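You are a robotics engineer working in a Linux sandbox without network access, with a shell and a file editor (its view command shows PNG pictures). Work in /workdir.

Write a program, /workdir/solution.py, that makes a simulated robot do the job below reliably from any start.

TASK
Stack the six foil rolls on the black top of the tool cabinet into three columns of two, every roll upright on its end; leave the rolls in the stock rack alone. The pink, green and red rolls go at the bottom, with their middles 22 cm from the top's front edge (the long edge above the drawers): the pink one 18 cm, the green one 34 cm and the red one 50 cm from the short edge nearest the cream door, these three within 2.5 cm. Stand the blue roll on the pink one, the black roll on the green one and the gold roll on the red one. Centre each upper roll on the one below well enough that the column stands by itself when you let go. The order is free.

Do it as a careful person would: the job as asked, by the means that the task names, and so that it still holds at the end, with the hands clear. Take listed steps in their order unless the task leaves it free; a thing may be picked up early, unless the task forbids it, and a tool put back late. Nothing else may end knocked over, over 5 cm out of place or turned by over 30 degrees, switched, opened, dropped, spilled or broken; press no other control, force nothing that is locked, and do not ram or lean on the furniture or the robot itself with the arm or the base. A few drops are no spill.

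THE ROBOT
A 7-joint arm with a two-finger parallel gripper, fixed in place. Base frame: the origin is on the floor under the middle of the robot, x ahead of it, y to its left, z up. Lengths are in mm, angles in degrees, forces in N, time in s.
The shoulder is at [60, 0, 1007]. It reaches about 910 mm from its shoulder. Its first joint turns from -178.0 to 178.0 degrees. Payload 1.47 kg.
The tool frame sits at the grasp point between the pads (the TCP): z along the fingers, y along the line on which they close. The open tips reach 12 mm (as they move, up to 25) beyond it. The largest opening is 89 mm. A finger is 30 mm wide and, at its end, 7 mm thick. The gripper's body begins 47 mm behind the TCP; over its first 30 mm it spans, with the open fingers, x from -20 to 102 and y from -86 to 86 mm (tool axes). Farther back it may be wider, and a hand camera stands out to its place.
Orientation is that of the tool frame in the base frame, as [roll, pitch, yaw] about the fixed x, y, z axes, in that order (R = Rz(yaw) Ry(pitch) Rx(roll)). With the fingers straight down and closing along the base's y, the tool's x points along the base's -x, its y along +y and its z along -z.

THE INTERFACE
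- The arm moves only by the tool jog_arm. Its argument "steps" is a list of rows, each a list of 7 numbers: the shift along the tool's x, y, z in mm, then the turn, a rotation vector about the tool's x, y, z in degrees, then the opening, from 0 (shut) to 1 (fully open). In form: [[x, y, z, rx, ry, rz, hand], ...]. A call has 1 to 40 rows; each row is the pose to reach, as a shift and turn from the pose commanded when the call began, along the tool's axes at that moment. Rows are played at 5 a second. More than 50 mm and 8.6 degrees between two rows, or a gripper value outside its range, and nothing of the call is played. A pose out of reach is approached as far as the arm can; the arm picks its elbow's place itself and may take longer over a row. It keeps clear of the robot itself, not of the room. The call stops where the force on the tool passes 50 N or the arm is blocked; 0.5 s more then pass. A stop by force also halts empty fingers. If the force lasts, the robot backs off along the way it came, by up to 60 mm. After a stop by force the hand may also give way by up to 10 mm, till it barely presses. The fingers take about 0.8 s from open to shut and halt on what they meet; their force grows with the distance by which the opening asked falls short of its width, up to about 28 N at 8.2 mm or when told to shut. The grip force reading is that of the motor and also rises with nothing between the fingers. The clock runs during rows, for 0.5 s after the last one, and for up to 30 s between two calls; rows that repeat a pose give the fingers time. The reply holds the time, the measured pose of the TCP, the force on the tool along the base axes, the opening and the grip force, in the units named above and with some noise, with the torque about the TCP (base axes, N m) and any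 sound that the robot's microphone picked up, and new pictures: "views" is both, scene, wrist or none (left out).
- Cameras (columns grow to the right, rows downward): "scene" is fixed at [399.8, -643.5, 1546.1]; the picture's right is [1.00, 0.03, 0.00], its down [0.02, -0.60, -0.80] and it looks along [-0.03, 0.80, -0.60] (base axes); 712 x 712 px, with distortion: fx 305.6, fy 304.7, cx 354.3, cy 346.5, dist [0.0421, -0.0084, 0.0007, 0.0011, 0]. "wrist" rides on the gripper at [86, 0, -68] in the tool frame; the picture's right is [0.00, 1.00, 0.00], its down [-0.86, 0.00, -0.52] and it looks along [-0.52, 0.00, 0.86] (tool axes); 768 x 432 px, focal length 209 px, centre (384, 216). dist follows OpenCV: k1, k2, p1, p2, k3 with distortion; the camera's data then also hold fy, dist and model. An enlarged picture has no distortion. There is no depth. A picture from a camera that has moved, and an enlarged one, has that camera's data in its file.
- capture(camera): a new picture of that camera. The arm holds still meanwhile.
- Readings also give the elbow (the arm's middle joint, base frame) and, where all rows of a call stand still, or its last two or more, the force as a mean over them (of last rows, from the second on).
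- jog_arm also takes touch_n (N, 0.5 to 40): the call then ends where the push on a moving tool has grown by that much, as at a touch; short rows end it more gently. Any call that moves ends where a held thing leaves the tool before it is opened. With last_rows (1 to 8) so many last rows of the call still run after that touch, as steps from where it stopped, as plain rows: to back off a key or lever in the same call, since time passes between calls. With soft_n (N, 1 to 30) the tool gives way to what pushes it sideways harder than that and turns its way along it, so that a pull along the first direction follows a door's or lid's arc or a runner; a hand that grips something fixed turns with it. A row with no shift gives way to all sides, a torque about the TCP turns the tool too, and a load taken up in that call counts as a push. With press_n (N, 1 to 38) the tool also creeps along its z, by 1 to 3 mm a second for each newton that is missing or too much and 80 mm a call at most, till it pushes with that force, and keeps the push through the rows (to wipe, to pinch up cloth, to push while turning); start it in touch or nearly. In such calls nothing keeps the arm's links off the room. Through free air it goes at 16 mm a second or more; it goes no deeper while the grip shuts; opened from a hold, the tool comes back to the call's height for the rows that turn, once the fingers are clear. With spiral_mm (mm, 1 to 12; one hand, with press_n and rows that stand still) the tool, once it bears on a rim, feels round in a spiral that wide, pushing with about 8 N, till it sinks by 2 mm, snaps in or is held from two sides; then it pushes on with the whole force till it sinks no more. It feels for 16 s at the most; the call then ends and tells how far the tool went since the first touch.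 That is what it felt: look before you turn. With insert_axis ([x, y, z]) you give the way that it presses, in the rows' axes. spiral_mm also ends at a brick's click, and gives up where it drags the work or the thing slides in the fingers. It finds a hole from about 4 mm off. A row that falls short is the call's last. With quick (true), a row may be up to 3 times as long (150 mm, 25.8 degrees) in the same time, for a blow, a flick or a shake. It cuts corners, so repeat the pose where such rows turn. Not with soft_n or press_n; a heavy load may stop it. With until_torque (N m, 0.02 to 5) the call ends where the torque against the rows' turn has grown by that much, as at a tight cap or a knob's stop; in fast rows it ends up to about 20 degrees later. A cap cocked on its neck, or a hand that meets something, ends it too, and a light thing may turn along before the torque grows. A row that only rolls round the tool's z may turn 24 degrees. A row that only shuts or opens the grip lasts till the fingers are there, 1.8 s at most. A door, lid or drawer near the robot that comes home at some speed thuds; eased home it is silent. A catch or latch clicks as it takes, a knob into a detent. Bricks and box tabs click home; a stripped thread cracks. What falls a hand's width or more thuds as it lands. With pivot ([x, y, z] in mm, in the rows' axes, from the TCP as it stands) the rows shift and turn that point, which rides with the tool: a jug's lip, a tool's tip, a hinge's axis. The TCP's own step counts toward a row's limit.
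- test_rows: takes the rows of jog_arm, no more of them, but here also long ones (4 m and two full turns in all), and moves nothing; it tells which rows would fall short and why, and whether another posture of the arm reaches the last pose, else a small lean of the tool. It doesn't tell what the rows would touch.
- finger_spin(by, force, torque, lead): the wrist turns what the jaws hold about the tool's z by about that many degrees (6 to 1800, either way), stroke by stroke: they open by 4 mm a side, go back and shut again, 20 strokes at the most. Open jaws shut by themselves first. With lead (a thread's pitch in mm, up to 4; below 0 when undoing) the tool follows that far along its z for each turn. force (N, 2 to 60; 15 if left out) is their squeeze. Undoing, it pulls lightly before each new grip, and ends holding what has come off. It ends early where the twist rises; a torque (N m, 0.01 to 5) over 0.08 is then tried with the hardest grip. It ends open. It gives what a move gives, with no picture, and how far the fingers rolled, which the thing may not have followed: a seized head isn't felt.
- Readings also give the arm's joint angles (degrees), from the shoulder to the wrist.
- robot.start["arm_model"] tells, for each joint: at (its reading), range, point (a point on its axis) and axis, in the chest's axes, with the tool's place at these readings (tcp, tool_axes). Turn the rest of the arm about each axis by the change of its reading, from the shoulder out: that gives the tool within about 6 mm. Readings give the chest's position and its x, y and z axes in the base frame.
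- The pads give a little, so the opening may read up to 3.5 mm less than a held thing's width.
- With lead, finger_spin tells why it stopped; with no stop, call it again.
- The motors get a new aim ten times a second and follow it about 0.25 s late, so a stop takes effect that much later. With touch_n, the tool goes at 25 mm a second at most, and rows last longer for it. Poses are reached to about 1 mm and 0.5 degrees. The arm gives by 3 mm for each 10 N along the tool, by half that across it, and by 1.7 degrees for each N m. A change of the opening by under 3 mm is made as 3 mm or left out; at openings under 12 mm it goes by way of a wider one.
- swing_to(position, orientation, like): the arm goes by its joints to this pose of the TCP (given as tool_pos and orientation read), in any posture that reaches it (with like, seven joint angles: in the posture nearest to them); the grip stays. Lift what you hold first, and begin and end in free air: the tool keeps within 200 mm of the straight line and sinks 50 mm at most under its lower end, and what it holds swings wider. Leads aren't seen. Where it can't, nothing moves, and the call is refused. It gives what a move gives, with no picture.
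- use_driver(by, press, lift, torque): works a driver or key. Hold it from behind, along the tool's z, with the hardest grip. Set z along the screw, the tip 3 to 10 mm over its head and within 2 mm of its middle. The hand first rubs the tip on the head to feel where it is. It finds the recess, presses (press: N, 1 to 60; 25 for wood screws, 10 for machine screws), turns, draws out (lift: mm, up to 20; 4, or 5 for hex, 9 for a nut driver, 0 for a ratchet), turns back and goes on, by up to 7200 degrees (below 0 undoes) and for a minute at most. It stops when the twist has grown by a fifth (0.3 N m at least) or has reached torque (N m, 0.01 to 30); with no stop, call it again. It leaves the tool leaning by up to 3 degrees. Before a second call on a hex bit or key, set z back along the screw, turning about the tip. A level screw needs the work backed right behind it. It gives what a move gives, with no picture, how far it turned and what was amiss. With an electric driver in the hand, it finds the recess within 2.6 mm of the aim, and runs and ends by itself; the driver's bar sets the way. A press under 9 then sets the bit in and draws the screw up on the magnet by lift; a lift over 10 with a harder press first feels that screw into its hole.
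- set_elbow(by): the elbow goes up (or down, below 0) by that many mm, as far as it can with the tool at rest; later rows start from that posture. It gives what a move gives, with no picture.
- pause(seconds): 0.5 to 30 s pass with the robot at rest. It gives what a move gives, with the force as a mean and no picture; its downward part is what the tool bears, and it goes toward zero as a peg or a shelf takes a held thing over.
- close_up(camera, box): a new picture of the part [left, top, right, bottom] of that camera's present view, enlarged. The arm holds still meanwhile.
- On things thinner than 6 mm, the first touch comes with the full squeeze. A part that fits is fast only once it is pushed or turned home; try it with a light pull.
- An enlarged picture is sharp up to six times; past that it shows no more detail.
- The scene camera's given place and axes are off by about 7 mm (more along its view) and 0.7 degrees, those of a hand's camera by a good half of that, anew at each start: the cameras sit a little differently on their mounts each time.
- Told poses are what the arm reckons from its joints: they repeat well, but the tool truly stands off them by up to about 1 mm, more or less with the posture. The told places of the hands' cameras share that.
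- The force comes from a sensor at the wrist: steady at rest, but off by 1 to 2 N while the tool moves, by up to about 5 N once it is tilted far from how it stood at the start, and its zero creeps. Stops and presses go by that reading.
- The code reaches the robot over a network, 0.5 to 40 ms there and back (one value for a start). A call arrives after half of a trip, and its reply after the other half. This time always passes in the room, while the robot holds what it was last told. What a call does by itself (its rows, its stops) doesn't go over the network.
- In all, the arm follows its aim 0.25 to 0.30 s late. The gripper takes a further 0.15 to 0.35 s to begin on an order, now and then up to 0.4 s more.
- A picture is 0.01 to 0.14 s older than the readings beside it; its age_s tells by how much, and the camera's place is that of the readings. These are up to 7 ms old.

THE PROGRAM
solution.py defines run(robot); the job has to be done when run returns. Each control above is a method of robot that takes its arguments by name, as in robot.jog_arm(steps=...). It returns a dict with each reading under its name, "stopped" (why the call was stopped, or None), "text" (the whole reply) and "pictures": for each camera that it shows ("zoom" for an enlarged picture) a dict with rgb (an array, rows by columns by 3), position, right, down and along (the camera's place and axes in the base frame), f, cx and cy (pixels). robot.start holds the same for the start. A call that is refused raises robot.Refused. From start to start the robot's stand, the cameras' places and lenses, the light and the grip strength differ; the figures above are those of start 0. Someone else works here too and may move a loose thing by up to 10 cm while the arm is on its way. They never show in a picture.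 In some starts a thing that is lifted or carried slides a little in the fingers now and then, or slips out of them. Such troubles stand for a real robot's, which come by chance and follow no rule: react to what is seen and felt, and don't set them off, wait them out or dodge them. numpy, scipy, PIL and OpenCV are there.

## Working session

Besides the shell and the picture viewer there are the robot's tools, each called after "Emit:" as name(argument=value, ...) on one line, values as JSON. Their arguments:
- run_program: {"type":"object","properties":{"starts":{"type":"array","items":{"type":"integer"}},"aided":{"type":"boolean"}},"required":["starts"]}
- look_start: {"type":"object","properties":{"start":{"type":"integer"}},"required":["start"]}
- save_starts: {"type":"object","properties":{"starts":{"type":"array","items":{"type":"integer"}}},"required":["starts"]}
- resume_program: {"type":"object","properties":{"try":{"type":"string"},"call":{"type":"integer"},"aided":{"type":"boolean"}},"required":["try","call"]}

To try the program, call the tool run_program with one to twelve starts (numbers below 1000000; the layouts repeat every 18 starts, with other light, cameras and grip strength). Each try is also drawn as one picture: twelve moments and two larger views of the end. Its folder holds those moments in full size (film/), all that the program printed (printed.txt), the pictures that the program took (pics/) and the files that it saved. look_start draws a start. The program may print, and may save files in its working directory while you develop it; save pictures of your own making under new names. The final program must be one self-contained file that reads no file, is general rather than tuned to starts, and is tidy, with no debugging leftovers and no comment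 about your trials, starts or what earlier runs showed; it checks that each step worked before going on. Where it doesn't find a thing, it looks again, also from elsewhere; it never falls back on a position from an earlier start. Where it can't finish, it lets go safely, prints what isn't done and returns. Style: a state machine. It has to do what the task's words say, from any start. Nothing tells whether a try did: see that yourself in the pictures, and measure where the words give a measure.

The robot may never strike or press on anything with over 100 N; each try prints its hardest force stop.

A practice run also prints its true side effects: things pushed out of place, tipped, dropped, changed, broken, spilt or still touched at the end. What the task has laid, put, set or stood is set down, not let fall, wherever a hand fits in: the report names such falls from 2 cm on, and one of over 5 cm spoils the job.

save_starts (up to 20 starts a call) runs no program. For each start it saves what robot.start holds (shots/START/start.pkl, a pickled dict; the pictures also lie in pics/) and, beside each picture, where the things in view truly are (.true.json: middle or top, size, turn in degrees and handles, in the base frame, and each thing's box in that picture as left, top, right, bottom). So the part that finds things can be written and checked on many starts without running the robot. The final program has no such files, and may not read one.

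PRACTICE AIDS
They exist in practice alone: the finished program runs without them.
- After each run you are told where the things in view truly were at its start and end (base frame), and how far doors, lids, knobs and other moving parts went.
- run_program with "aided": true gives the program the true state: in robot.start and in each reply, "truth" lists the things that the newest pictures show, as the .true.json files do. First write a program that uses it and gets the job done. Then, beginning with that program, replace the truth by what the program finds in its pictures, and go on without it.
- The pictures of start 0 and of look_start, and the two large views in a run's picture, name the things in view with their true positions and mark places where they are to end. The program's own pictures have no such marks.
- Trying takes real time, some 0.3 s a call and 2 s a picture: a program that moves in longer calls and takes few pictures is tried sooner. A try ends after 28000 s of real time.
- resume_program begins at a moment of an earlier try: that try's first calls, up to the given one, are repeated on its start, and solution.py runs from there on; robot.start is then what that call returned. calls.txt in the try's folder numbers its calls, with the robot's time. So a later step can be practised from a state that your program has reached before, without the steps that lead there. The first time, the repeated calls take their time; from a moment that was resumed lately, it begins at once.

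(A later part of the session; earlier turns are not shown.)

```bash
            *(np.linspace(60 - half, half - 60, int(half / 22)) for half in self.top.half))]
        taken = [*self.goals.values(), *(roll.middle for other, roll in self.rolls.items() if other != name)]
        return sorted((spot for spot in grid if apart(spot, self.arm.shoulder) < 680
                       and min(apart(spot, other) for other in taken) > 115), key=lambda spot: apart(spot, near))

    def plan_grasps(self, name):
        """A hold and a heading with which the upright roll can be taken, for each tilt that has one."""
        roll = self.rolls[name]
        for tilt in (TILT, TILT + 12, TILT + 24, TILT - 15):
            for spare in (6.0, 14.0):
                hold = Hold.planned(tilt, roll.radius, spare)
                heading = first_good(self.headings(roll.foot), lambda h: self.clearance(
                    self.way_down(hold.pose(roll.foot, h)), OPEN_WIDTH, [name]))
                if heading is not None:
                    yield hold, heading
                    break

    def plan_route(self, name, hold, start, heading, goal, bearer):
        """Stations (foot, heading) from `start` to just over `goal`, low where there is room."""
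        def room_at_goal(h):
            landing = hold.pose(goal, h)
            return min(self.clearance(self.way_down(landing), OPEN_WIDTH, [name]),
                       self.clearance([landing], 2 * hold.radius, [name, bearer], hold))

        last = first_good(self.headings(goal), room_at_goal)
        if last is None:
            return None
        over = goal + LIFT * UP
        shifting = apart(start, goal) < 25 and start[2] > goal[2] - 10
        entry = over - 70 * heading_vector(last) if bearer and not shifting else over
        above_all = max(roll.end[2] for other, roll in self.rolls.items() if other != name or len(self.rolls) == 1)

        def routes():
            vias = [self.top.point(*local) for local in product(
                *(np.linspace(45 - half, half - 45, int(half / 25)) for half in self.top.half))]
            vias.sort(key=lambda via: apart(start, via) + 1.5 * apart(via, entry))
            direct = apart(start, entry)
            near = [via for via in vias if apart(start, via) + apart(via, entry) < direct + 260]
            for via in ([start] + near[:60] if direct < 220 or not bearer else near[:60] + [start]):
                share = apart(start, via) / (apart(start, via) + apart(via, entry) + 1e-6)
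                turned = heading + share * wrapped(last - heading)
                yield [(at_height(via, start[2]), turned), (at_height(via, max(start[2], entry[2])), turned),
                       (at_height(entry, max(start[2], entry[2])), last), (entry, last), (over, last)]

        def lofty():
            z = max(above_all + LIFT, start[2], entry[2])
            yield [(at_height(start, z), heading), (at_height(entry, z), last), (entry, last), (over, last)]

        def room(route):
            poses = [hold.pose(*station) for station in [(start, heading)] + route]
            return self.clearance(poses, 2 * hold.radius, [name], hold)

        route = first_good(routes(), room) or first_good(lofty(), room)
        if route is None:
            return None
        stations = [(start, heading)] + route
        return [b for a, b in zip(stations, route) if np.linalg.norm(b[0] - a[0]) > 1 or b is route[-1]]

    def plan_move(self, name, goal, bearer):
        """A checked move of an upright roll; with no goal, to a free spot."""
        foot = self.rolls[name].foot
        for hold, heading in self.plan_grasps(name):
            for place in [goal] if goal is not None else self.spots(foot, name)[:12]:
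                if apart(place, foot) > 30 or goal is not None:
                    if self.plan_route(name, hold, foot + LIFT * UP, heading, place, bearer):
                        return Move(name, hold, heading, place, bearer)
        return None

    def plan_standing_up(self, name):
        """Take a lying roll near one end, turn that end up in the air and bring it over a free spot."""
        roll = self.rolls[name]
        bearing = self.arm.bearing(roll.middle)
        headings = sorted((bearing + wrapped(heading_of(sign * roll.axis) - bearing) for sign in (1, -1)),
                          key=lambda h: abs(h - bearing))
        spots = [spot for spot in self.spots(roll.middle, name) if apart(spot, self.arm.shoulder) < 620]
        for lean, heading, tilt in product((0, 15, -15, 30, -30), headings, (45, 35, 55)):
            if abs(heading - bearing) > 125:
                continue
            axis = heading_vector(heading)
            hold = Hold.planned(tilt - 90, roll.radius, 10.0)
            turn = Rotation.from_rotvec(lean * axis, degrees=True) * aim(heading, tilt)
            end = roll.middle - axis * ROLL_LENGTH / 2
            for rise in (4.0, 9.0, 14.0):
                grasp = Pose(end + hold.depth * axis + rise * UP, turn)
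                if self.clearance(self.way_down(grasp), OPEN_WIDTH, [name]) > TIGHT:
                    break
            else:
                continue
            hold = Hold(hold.tilt, turn.inv().apply(end - grasp.point), roll.radius)
            side = 1 if heading >= bearing else -1

            def paths():
                for height, spot, twist in product((130, 190, 250), spots[:30:2], (120, 95, 145)):
                    last = self.arm.bearing(spot) + side * twist
                    over = hold.pose(spot + LIFT * UP, last)
                    aloft = Pose(at_height(over.point, self.z + height), over.turn)
                    yield spot, last, [grasp, Pose(at_height(grasp.point, self.z + height), turn),
                                       Pose(aloft.point, turn), aloft, over]

            def fits(spot, last, path):
                return (self.clearance(self.way_down(hold.pose(spot, last)), OPEN_WIDTH, [name]) > 10
                        and self.clearance(path[1:], 2 * roll.radius, [name], hold) > 10
                        and self.clearance(path[:2], 2 * roll.radius, [name], hold) > -3)

            for spot, last, path in islice((option for option in paths() if fits(*option)), 6):
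                if self.arm.can_follow(self.way_down(grasp) + path[1:]):
                    return Move(name, hold, last, spot, None, path)
        return None


@dataclass
class Move:
    name: str
    hold: Hold
    heading: float
    goal: np.ndarray
    bearer: str = None       # the roll that is to bear this one
    path: list = None        # for a lying roll: the poses from the grasp to over the goal


E
cat > dev/machine.py <<'E'
# ---------------------------------------------------------------- the state machine

class Job:
    """Each state does one step, checks it and returns the next state."""

    def __init__(self, robot):
        self.robot = robot
        self.arm = Arm(robot)
        self.mount = np.zeros(6)
        self.group = {}
        self.scene = None
        self.move = None
        self.surveyed = False
        self.plans = 0

    def run(self):
        state, troubles = self.find_rolls, 0
        while state:
            try:
                state = state()
            except (Trouble, self.robot.Refused) as trouble:
                troubles += 1
                print(f"Trouble in {state.__name__}: {trouble}")
                if troubles > MAX_TROUBLES:
                    return self.give_up("too many steps have failed")
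                state = self.recover
            except Stuck as reason:
                return self.give_up(reason)

    # -- states

    def find_rolls(self):
        """Look down and around until a group of differently coloured rolls shows."""
        arm = self.arm
        arm.untwist()
        ahead, self.group = arm.bearing(arm.pose.point), {}
        for turn in (0, 40, 0, -40, -80, 0, 80):
            bearing = np.clip(ahead + turn, -110, 110)
            arm.move(Pose(arm.shoulder + 380 * heading_vector(bearing) + 300 * UP, aim(bearing)))
            arm.settle_elbow()
            self.group = max(self.group, find_group(self.view()), key=len)
            if len(self.group) >= 4:
                break
        if len(self.group) < 3:
            raise Stuck("the rolls were not found")
        return self.measure

    def measure(self):
        """See the group from several sides: that gives the camera's error, the top and the door's side."""
        arm = self.arm
        middle = np.mean(list(self.group.values()), axis=0)
        bearing, distance = arm.bearing(middle), apart(middle, arm.shoulder)
        pictures = [self.robot.start["pictures"]["wrist"]]
        for swing, short, height, turn, tilt in ((0, 140, 250, 0, 35), (-18, 110, 190, 40, 50), (0, 60, 180, 0, 12),
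                                                 (18, 110, 190, -40, 50), (0, 90, 170, 0, 58), (0, 100, 270, 0, 35)):
            point = arm.shoulder + np.clip(distance - short, 330, 480) * heading_vector(bearing + swing)
            arm.move(arm.pulled_in(Pose(at_height(point, middle[2] + height), aim(bearing + turn, tilt))))
            pictures.append(arm.picture())

        sightings = [(picture, end) for picture in pictures
                     for end in find_ends(View(picture, np.zeros(6)), middle, 450)]
        places, records, radii = {}, [], {}
        for name in COLOURS:
            own = [(picture, end) for picture, end in sightings if end.colour == name]
            agreeing = max(([(picture, end) for picture, end in own if apart(end.point, seed.point) < 35]
                            for _, seed in own), key=len, default=[])
            if len(agreeing) >= 3:
                places[name] = np.mean([end.point for _, end in agreeing], axis=0)
                radii[name] = np.median([end.radius for _, end in agreeing])
                records += [(picture, name, end.pixel) for picture, end in agreeing]
        if len(places) < 3:
            raise Trouble("too few rolls were seen from several sides")
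        self.mount, places, error = calibrate(records, places)
        if error > 0.6:
            raise Trouble("the views do not agree")

        z = np.median([place[2] for place in places.values()]) - ROLL_LENGTH
        feet = {name: at_height(place, z) for name, place in places.items()}
        views = [View(picture, self.mount) for picture in pictures]
        top = self.measure_top(views, list(feet.values()))
        rolls = {name: Roll(foot + UP * ROLL_LENGTH / 2, UP, radii[name])
                 for name, foot in feet.items() if top.inside(foot) > 10}
        self.scene = Scene(arm, top, self.door_side(views, top), rolls)
        return self.survey

    def survey(self):
        """Account for every roll: upright, under another one, or lying."""
        arm, scene = self.arm, self.scene
        self.rise()
        seen, views = set(), []

        def missing():
            covered = {name for name in scene.rolls if scene.load_on(name) in seen}
            return [name for name in COLOURS if name not in seen | covered]

        for along, across in ((0, -190), (170, -150), (-170, -150), (0, -40)):
            arm.move(self.overview(along, across))
            if not views:
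                arm.settle_elbow()
            views.append((self.view(), arm.pose))
            seen |= scene.note(views[-1][0])
            if not missing():
                break
        lost = missing()
        for name in lost:
            scene.rolls.pop(name, None)
        for name in sorted(lost, key=lambda n: n == "black"):
            found = any(scene.note_lying(view, pose, name) for view, pose in reversed(views))
            print(f"The {name} roll " + ("lies on its side." if found else "is not to be seen."))
        self.surveyed = True
        return self.plan

    def plan(self):
        """Choose the next move; the job ends only on a fresh look at everything."""
        scene = self.scene
        self.plans += 1
        if self.plans > MAX_PLANS:
            raise Stuck("the moves do not bring the job to an end")
        for name, goal, bearer in scene.wanted_moves():
            if scene.rolls[name].upright:
                self.move = scene.plan_move(name, goal, bearer)
                if self.move:
                    return self.approach
            elif scene.tries["lying " + name] < 4:
                self.move = Move(name, None, None, None)
                return self.approach_lying
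        if not self.surveyed:
            return self.survey
        if scene.undone():
            raise Stuck("no move is left that the arm can make")
        print("Done: the three columns stand, and the hand is clear.")
        return None

    def approach(self):
        """Come down over the roll, looking twice; plan anew if anything has been moved."""
        arm, scene, move = self.arm, self.scene, self.move
        self.surveyed = False
        self.rise()
        for stage in (0, 1):
            before = {name: roll.middle for name, roll in scene.rolls.items()}
            arm.move(scene.way_down(self.grasp_pose())[stage])
            if move.name not in scene.note(self.view()):
                raise Trouble(f"the {move.name} roll is not where it was")
            if any(name not in before or np.linalg.norm(roll.middle - before[name]) > 8
                   for name, roll in scene.rolls.items()):
                return self.plan
        return self.grasp

    def grasp(self):
        """Go down round the roll, see that it is between the fingers, and shut them."""
        arm, scene, move = self.arm, self.scene, self.move
        pose = self.grasp_pose()
        arm.move(pose.raised(55))
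        if arm.feel(pose, 25, 3.5) and arm.pose.gap(pose)[0] > 5:
            raise Trouble(f"the hand touched something on its way down to the {move.name} roll")
        view = self.view()
        scene.note(view, held=move.name)
        hold = self.see_hold(view)
        if hold is None or np.linalg.norm((arm.pose.turn.apply(hold.end - move.hold.end))[:2]) > 5:
            raise Trouble(f"the {move.name} roll is not between the fingers")
        self.shut(move.hold.radius)
        move.hold = self.see_hold(self.view()) or move.hold
        arm.move(arm.pose.raised(LIFT), CARRY_SPEED)
        return self.carry

    def carry(self):
        """Bring the roll over its goal, watching how it sits in the fingers and where its bearer is."""
        arm, scene, move = self.arm, self.scene, self.move
        route, bearer_seen = None, False
        for _ in range(14):
            before = {name: roll.middle for name, roll in scene.rolls.items()}
            bearer_seen = move.bearer in self.watch() or bearer_seen and len(route) < 1
            if any(name not in before or np.linalg.norm(roll.middle - before[name]) > 8
                   for name, roll in scene.rolls.items()):
                route = None
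            if move.bearer:
                if not scene.placed(move.bearer):
                    raise Trouble(f"the {move.bearer} roll has been moved")
                move.goal = scene.rolls[move.bearer].end
            if route == []:
                return self.set_down
            foot = arm.pose.place(move.hold.roll.foot)
            if move.hold.depth < 10 and apart(foot, move.goal) > 90:
                raise Trouble(f"the {move.name} roll has slid too far to be carried on")
            if route is None:
                start = at_height(foot, max(foot[2], scene.z + LIFT))
                route = scene.plan_route(move.name, move.hold, start, arm.heading, move.goal, move.bearer)
                if route is None:
                    raise Trouble(f"there is no free way for the {move.name} roll")
                if start[2] > foot[2] + 8:
                    route.insert(0, (start, arm.heading))
            station, move.heading = route.pop(0)
            if not route:
                if move.bearer and not bearer_seen and apart(foot, move.goal) > 50:
                    raise Trouble(f"the {move.bearer} roll is not to be seen")
                station = move.goal + LIFT * UP
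            arm.move(move.hold.pose(station, move.heading), CARRY_SPEED)
        raise Trouble(f"the {move.name} roll did not arrive")

    def set_down(self):
        """Lower the roll until it bears, let go, and look at how it stands."""
        arm, scene, move = self.arm, self.scene, self.move
        self.lower_and_release()
        scene.stand(move.name, move.goal)
        scene.tries[move.name] += 1
        arm.move(arm.pose.raised(75), CARRY_SPEED)
        if move.path:
            self.rise()
            self.face_out()
            return self.survey
        if move.name not in scene.note(self.view()):
            raise Trouble(f"the {move.name} roll does not stand where it was put")
        return self.plan

    def approach_lying(self):
        """Look at a lying roll from right above, and plan how to stand it up."""
        arm, scene, name = self.arm, self.scene, self.move.name
        scene.tries["lying " + name] += 1
        self.surveyed = False
        self.rise()
        for _ in range(2):
            middle = scene.rolls[name].middle
            bearing = arm.bearing(middle)
            arm.move(scene.overhead(Pose(middle - 70 * heading_vector(bearing), aim(bearing))))
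            view = self.view()
            if name in scene.note(view):
                return self.plan
            if not scene.note_lying(view, arm.pose, name):
                raise Trouble(f"the {name} roll does not lie where it was seen")
            if apart(scene.rolls[name].middle, middle) < 15:
                break
        self.move = scene.plan_standing_up(name)
        if self.move is None:
            scene.tries["lying " + name] += 2
            return self.plan
        return self.stand_up

    def stand_up(self):
        """Take the lying roll and turn it upright over a free spot."""
        arm, move = self.arm, self.move
        overhead, near, grasp = self.scene.way_down(move.path[0])
        arm.move(overhead)
        arm.move(near)
        if arm.feel(grasp, 25, 3.5) and arm.pose.gap(grasp)[0] > 5:
            raise Trouble(f"the hand touched something on its way down to the {move.name} roll")
        self.shut(move.hold.radius)
        for pose in move.path[1:]:
            arm.move(pose, CARRY_SPEED)
            if not arm.holding:
                raise Trouble(f"the {move.name} roll has slipped out")
        return self.set_down

    def recover(self):
        """Put down what is held, get the hand clear, and look at everything again."""
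        if self.scene is None:
            return self.find_rolls
        self.put_down()
        self.rise()
        self.face_out()
        return self.survey

    def give_up(self, reason):
        """Let go safely and tell what is left."""
        for step in (self.put_down, self.rise) if self.scene else ():
            try:
                step()
            except (Trouble, self.robot.Refused) as trouble:
                print(f"Trouble while stopping: {trouble}")
        left = self.scene.undone() if self.scene else ["no roll has been moved"]
        print(f"Stopped, since {reason}. Not done: {'; '.join(left) or 'the last look'}.")

    # -- steps that the states share

    def view(self):
        return View(self.arm.picture(), self.mount)

    def overview(self, along, across):
        point = self.scene.top.point(along, across) + 390 * UP
        return self.arm.pulled_in(Pose(point, aim(self.arm.bearing(point))))

    def measure_top(self, views, feet):
        """The top's outline, once two views agree on it; takes more views where needed."""
        arm, tops = self.arm, []
        middle = np.mean(feet, axis=0)
        bearing = arm.bearing(middle)

        def all_views():
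            yield from (views[1], views[-1])
            for swing, reach in product((0, -15, 15), (350, 430, 500)):
                point = at_height(arm.shoulder + reach * heading_vector(bearing + swing), middle[2] + 420)
                arm.move(arm.pulled_in(Pose(point, aim(bearing))))
                yield self.view()

        for view in all_views():
            top = find_top(view, feet, arm.shoulder)
            if top is None or top.half[0] < 270 or top.half[1] < 140:
                continue
            for other in tops:
                if (apart(top.middle, other.middle) < 8 and np.abs(top.half - other.half).max() < 6
                        and top.along @ other.along > 0.9997):
                    return Top((top.middle + other.middle) / 2, unit(top.along + other.along),
                               unit(top.across + other.across), (top.half + other.half) / 2)
            tops.append(top)
        raise Stuck("the outline of the cabinet's top was not found")

    def door_side(self, views, top):
        """+1 if the cream door is beyond the end to which `top.along` points, else -1."""
        arm = self.arm
        cream = sum(cream_on_sides(view, top) for view in views)
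        for turn in (-60, 60, None):
            if cream.max() > 150 and cream.max() > 3 * cream.min():
                return 1 if cream.argmax() else -1
            if turn is not None:
                point = arm.pose.point
                arm.move(arm.pulled_in(Pose(point, aim(arm.bearing(point) + turn, 60))))
                cream = cream + cream_on_sides(self.view(), top)
        raise Stuck("the cream door was not found")

    def rise(self):
        """Take the empty hand straight up, and on above all rolls."""
        arm = self.arm
        clear = self.scene.overhead(arm.pose)
        if clear.point[2] > arm.pose.point[2] + 3:
            lifts = np.arange(clear.point[2] - arm.pose.point[2], 0, -15)
            arm.move(arm.pose.raised(next((by for by in lifts if arm.reaches(arm.pose.raised(by))), 0)))
            arm.move(clear)

    def face_out(self):
        """From any turn of the hand back to the usual one, high over the top."""
        arm = self.arm
        if arm.pose.gap(Pose(arm.pose.point, aim(arm.bearing(arm.pose.point))))[1] > 80:
            high = self.overview(0, -190)
            arm.move(arm.pulled_in(Pose(at_height(arm.pose.point, high.point[2] - 40), arm.pose.turn)))
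            arm.move(Pose(high.point - 40 * UP, arm.pose.toward(high, 0.5).turn))

    def grasp_pose(self):
        return self.move.hold.pose(self.scene.rolls[self.move.name].foot, self.move.heading)

    def shut(self, radius):
        self.arm.grip(0.0)
        if abs(self.arm.width - 2 * radius) > 10:
            self.arm.grip(1.0)
            raise Trouble(f"the fingers did not close on the {self.move.name} roll")

    def see_hold(self, view):
        """How the roll sits between the fingers, from the size and shape of its core in the picture."""
        pose, hold = self.arm.pose, self.move.hold
        expected = pose.place(hold.end)
        for sunk in (0, 12, 26, 42):
            for end in find_ends(view, expected - sunk * UP, 36):
                if end.colour == self.move.name and apart(end.point, expected) < 25:
                    point = view.on_level(end.pixel, end.height)
                    end = read_end(view, point) or end
                    point = view.on_level(end.pixel, end.height)
                    slant = np.arctan2((view.origin - point) @ heading_vector(self.arm.heading),
                                       view.origin[2] - point[2])
                    lean = np.degrees(np.arccos(min(np.cos(slant) * end.stretch, 1.0)) - slant)
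                    tilt = np.degrees(np.arccos(-pose.turn.apply(UP)[2]))
                    plumb = tilt - lean if slant > 0.25 and abs(lean) > 2.0 else hold.tilt
                    return Hold(plumb, pose.turn.inv().apply(point - pose.point), hold.radius)
        return None

    def watch(self):
        """While carrying: check the hold and take in the other rolls; gives the names of those seen."""
        move, view = self.move, self.view()
        hold = self.see_hold(view) if self.arm.holding else None
        if hold is None:
            raise Trouble(f"the {move.name} roll is not seen in the fingers")
        move.hold = hold
        return self.scene.note(view, held=move.name)

    def lower_and_release(self):
        """Lower the held roll on to its goal by touch, and open only when it stands there."""
        arm, move = self.arm, self.move
        landing = move.hold.pose(move.goal, move.heading)
        arm.move(landing.raised(min(14.0, arm.pose.point[2] - landing.point[2])), CARRY_SPEED / 2)
        for _ in range(4):
            touched = arm.feel(landing.raised(-14 if move.path else -9), 8, 2.5)
            if not arm.holding:
                raise Trouble(f"the {move.name} roll has slipped out")
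            if not touched:
                break
            if not move.path:
                move.hold = self.see_hold(self.view()) or move.hold
            if arm.pose.place(move.hold.roll.foot)[2] < move.goal[2] + (14 if move.path else 5):
                arm.grip(1.0)
                if arm.width < 2 * move.hold.radius + 8:
                    raise Trouble("the fingers did not open")
                return
        raise Trouble(f"the {move.name} roll did not come to stand")

    def put_down(self):
        """Stand a held roll on the nearest free place of the top; else just open the hand."""
        arm, scene, move = self.arm, self.scene, self.move
        if not arm.holding:
            arm.grip(1.0)
            return
        if abs(arm.pose.turn.apply(move.hold.axis)[2]) > 0.95:
            foot = arm.pose.place(move.hold.roll.foot)
            start = at_height(foot, max(foot[2] + 10, scene.z + LIFT))
            below = [at_height(foot, scene.z)] if scene.top.inside(foot) > 45 else []
            for spot in below + scene.spots(foot, move.name)[:12]:
                route = not move.path and scene.plan_route(move.name, move.hold, start, arm.heading, spot, None)
                if route:
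                    for station in [(start, arm.heading)] + route:
                        arm.move(move.hold.pose(*station), CARRY_SPEED)
                    break
        foot = arm.pose.place(move.hold.roll.surface())[:, 2].min()
        for _ in range(3):
            if arm.feel(arm.pose.raised(scene.z - foot - 20), 20, 2.5):
                break
            foot = scene.z
        arm.grip(1.0)
        scene.stand(move.name, at_height(arm.pose.place(move.hold.roll.foot), scene.z))


def run(robot):
    Job(robot).run()
E
python3 - <<'E'
s=open('/workdir/dev/world.py').read()
s=s.replace('''    def note_lying(self, view, name):
        """Look for this roll on its side; tells whether it was found."""
        pose, radius = self.arm.pose, self.radii.get(name, np.mean(ROLL_RADII))
        hidden = [pose.place(part) for part in hand_parts(round(self.arm.width))[:7]]''','''    def note_lying(self, view, pose, name):
        """Look for this roll on its side, in a picture taken at this pose; tells whether it was found."""
        radius = self.radii.get(name, np.mean(ROLL_RADII))
        hidden = [pose.place(part) for part in hand_parts(OPEN_WIDTH)[:7]]''')
open('/workdir/dev/world.py','w').write(s)
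E
cat > dev/build.sh <<'E'
cd /workdir; cat dev/head.py dev/vision.py dev/motion.py dev/world.py dev/machine.py > dev/sol.py; cp dev/sol.py solution.py
[ -n "$1" ] && for f in "$@"; do cat dev/$f.py >> solution.py; done; python3 -m py_compile solution.py
E
cat > dev/trace.py <<'E'


import time as _t
_log = open("trace.txt", "w")
def _say(*a):
    with np.printoptions(precision=1, suppress=True, linewidth=250):
        print(*a, file=_log, flush=True)
def _wrap(name):
    f = getattr(Job, name)
    def g(self):
        t = _t.process_time()
        try:
            return f(self)
        except Exception as e:
            _say("  !!", repr(e)); raise
        finally:
            m = self.move
            _say(name, self.arm.reading["clock"], "cpu %.1f" % (_t.process_time() - t), self.arm.pose.point, "w", self.arm.width,
                 *((m.name, "tilt %.1f depth %.1f" % (m.hold.tilt, m.hold.depth), m.hold.end, "h %.0f" % (m.heading - self.arm.bearing(self.arm.pose.point)), m.goal) if m and m.hold else ()))
            if self.scene and name in ("survey", "measure"):
                _say("   ", self.mount, self.scene.top.middle, self.scene.top.half, {k: (r.middle, r.radius) if r.upright else (r.middle, r.axis) for k, r in self.scene.rolls.items()})
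    g.__name__ = name
    setattr(Job, name, g)
for _n in "find_rolls measure survey plan approach grasp carry set_down approach_lying stand_up recover".split():
    _wrap(_n)
E
sh dev/build.sh trace
cat > /tmp/t5.py <<'E'
import pickle,sys,types;sys.path.insert(0,'dev')
from sol import *
np.set_printoptions(precision=1,suppress=True,linewidth=200)
leans=[]
for s in range(1,11):
    L=pickle.load(open(f'runs/006_start{s}/log.pkl','rb'));m=pickle.load(open(f'/tmp/cal{s}.pkl','rb'))[0]
    J=Job(types.SimpleNamespace(start=L[0][1]))
    for t,r in L:
        w=t.split()
        if len(w)<2 or w[1] not in('down','shut','lift','raise','carry','lower'): continue
        x=[x for x in r['truth'] if x['name'].startswith(w[0])][0]
        J.arm.reading=r;J.move=Move(w[0],Hold.planned(35,30,9.3),0,None)
        h=J.see_hold(View(r['pictures']['wrist'],m))
        if h is None: print(s,t,None);continue
        p=J.arm.pose.place(h.roll.middle)
        if x['tilt']>0 or h.tilt!=35: print(s,t,x['tilt'],round(h.tilt-35,1),p-x['centre'])
L=pickle.load(open('runs/007_start17/log.pkl','rb'))
arm=Arm(types.SimpleNamespace(start=L[0][1]));print(arm.shoulder,arm.span,arm.wrist_back,arm.wrist_aside)
top=Top(np.array([543,331,960.]),heading_vector(-45),heading_vector(45),np.array([335,221.]))
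for t,r in L:
    if 'lying' not in t: continue
    T={x['name'].split()[0]:x for x in r['truth'] if 'foil' in x['name']}
    arm.reading=r
    for n,x in T.items():
        if x['tilt']<45: continue
        sc=Scene(arm,top,1,{k:Roll(np.array(y['centre']),UP if y['tilt']<45 else heading_vector(y['yaw']-90),y['size'][0]/2) for k,y in T.items()})
        ok=sc.note_lying(View(r['pictures']['wrist'],np.zeros(6)),arm.pose,n)
        print(t,n,ok and (sc.rolls[n].middle-x['centre'],round((heading_of(sc.rolls[n].axis)-x['yaw'])%180-90)),end='; ')
    print()
E
python3 /tmp/t5.py | uniq
```

```text
1 red lower 1 0 [ 0.3 -2.   2. ]
1 black raise 3 -3.5 [-0.2 -1.   2.1]
1 black carry 5 -5.1 [-0.6 -1.2  2. ]
1 black lower 4 -4.6 [-0.7 -1.4  2.3]
1 gold down 0 -2.0 [0.7 0.8 3. ]
2 pink carry 1 0 [-1.5 -0.7 -0.3]
3 black lift 1 0 [-0.7 -0.3 -2.2]
3 gold carry 1 0 [ 0.3 -0.5 -2.5]
4 gold lift 0 18.9 [ -4.6 -21.8   5.4]
5 green lift 1 0 [ 1.  -1.   1.1]
5 blue carry 1 0 [ 0.5 -0.5  1.2]
5 black carry 1 0 [ 0.3 -0.7  0.7]
6 pink carry 1 0 [-0.3 -1.6  0.8]
6 blue lift 1 0 [-0.3 -1.2  1.5]
6 black raise 3 -3.7 [1.1 0.2 1.9]
6 black carry 3 -3.6 [1.  0.4 1.9]
6 black lower 3 -3.6 [ 0.9 -0.1  1.3]
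7 green carry 1 0 [ 0.7 -0.8  0.2]
8 black raise 1 0 [ 1.3 -1.9 -1.4]
8 black carry 1 0 [ 1.3 -2.8 -1.3]
9 green carry 1 0 [0.2 0.3 1.3]
9 pink carry 1 0 [-0.3  0.8  1.4]
9 black lift 1 0 [ 0.1 -0.1  1.3]
9 gold lift 1 0 [-0.7 -0.3  1.3]
9 gold lower 1 0 [ 0.4 -0.1  1.2]
10 red carry 1 0 [0.  0.9 0.9]
10 black raise 3 -4.0 [0.9 1.3 1.1]
10 black carry 3 -3.9 [0.2 1.  0.5]
10 black lower 3 -3.9 [0.6 1.5 0.3]
10 gold raise 1 0 [-1. -0.  1.]
[  60.    -0.1 1007. ] 648.8390028155841 246.79371000000006 75.98865291114194
black lying black (array([-0.4, 21.8,  0.5]), -13); 
black lying black (array([-0.8, 21.3,  0.5]), -13); 
black lying black (array([-1. , 21.4,  0.5]), -13); 
green lying green (array([-5.4, -1.9,  0. ]), 0); green lying black (array([215.2, -55. ,   0.5]), -76); 
green lying green (array([-5.4, -1.9,  0. ]), 0); green lying black (array([216.7, -56.2,   0.5]), -75); 
green lying green (array([-5.5, -2.1,  0. ]), 1); green lying black (array([215.1, -54.7,   0.5]), -76); 
red lying green (array([  9.2, -11.5,   0. ]), 5); red lying black (array([181.6, -65.1,   0.5]), -8); red lying red (array([-4.6, -4.9,  0.5]), 1); 
red lying green (array([  9.2, -11.3,   0. ]), 5); red lying black (array([180.7, -65.8,   0.5]), -7); red lying red (array([-4.5, -5. ,  0.5]), 0); 
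red lying green (array([  9.3, -11.7,   0. ]), 5); red lying black (array([182.3, -66.2,   0.5]), -8); red lying red (array([-4.5, -4.8,  0.5]), 1); 
lying overview green (array([11.7,  5.2,  0. ]), 0); lying overview black (array([4.9, 0.8, 0.5]), -3); lying overview red (array([2. , 6.1, 0.5]), 1); 
lying overview green (array([17.2,  0.7,  0. ]), -1); lying overview black (array([ 1.8, 11.1,  0.5]), -7); lying overview red (array([5.9, 4.2, 0.5]), 0); 
lying overview green (array([7.9, 6.3, 0. ]), 1); lying overview black (array([3.8, 0.3, 0.5]), 0); lying overview red (array([-0.5, 14.4,  0.5]), 5); 
```

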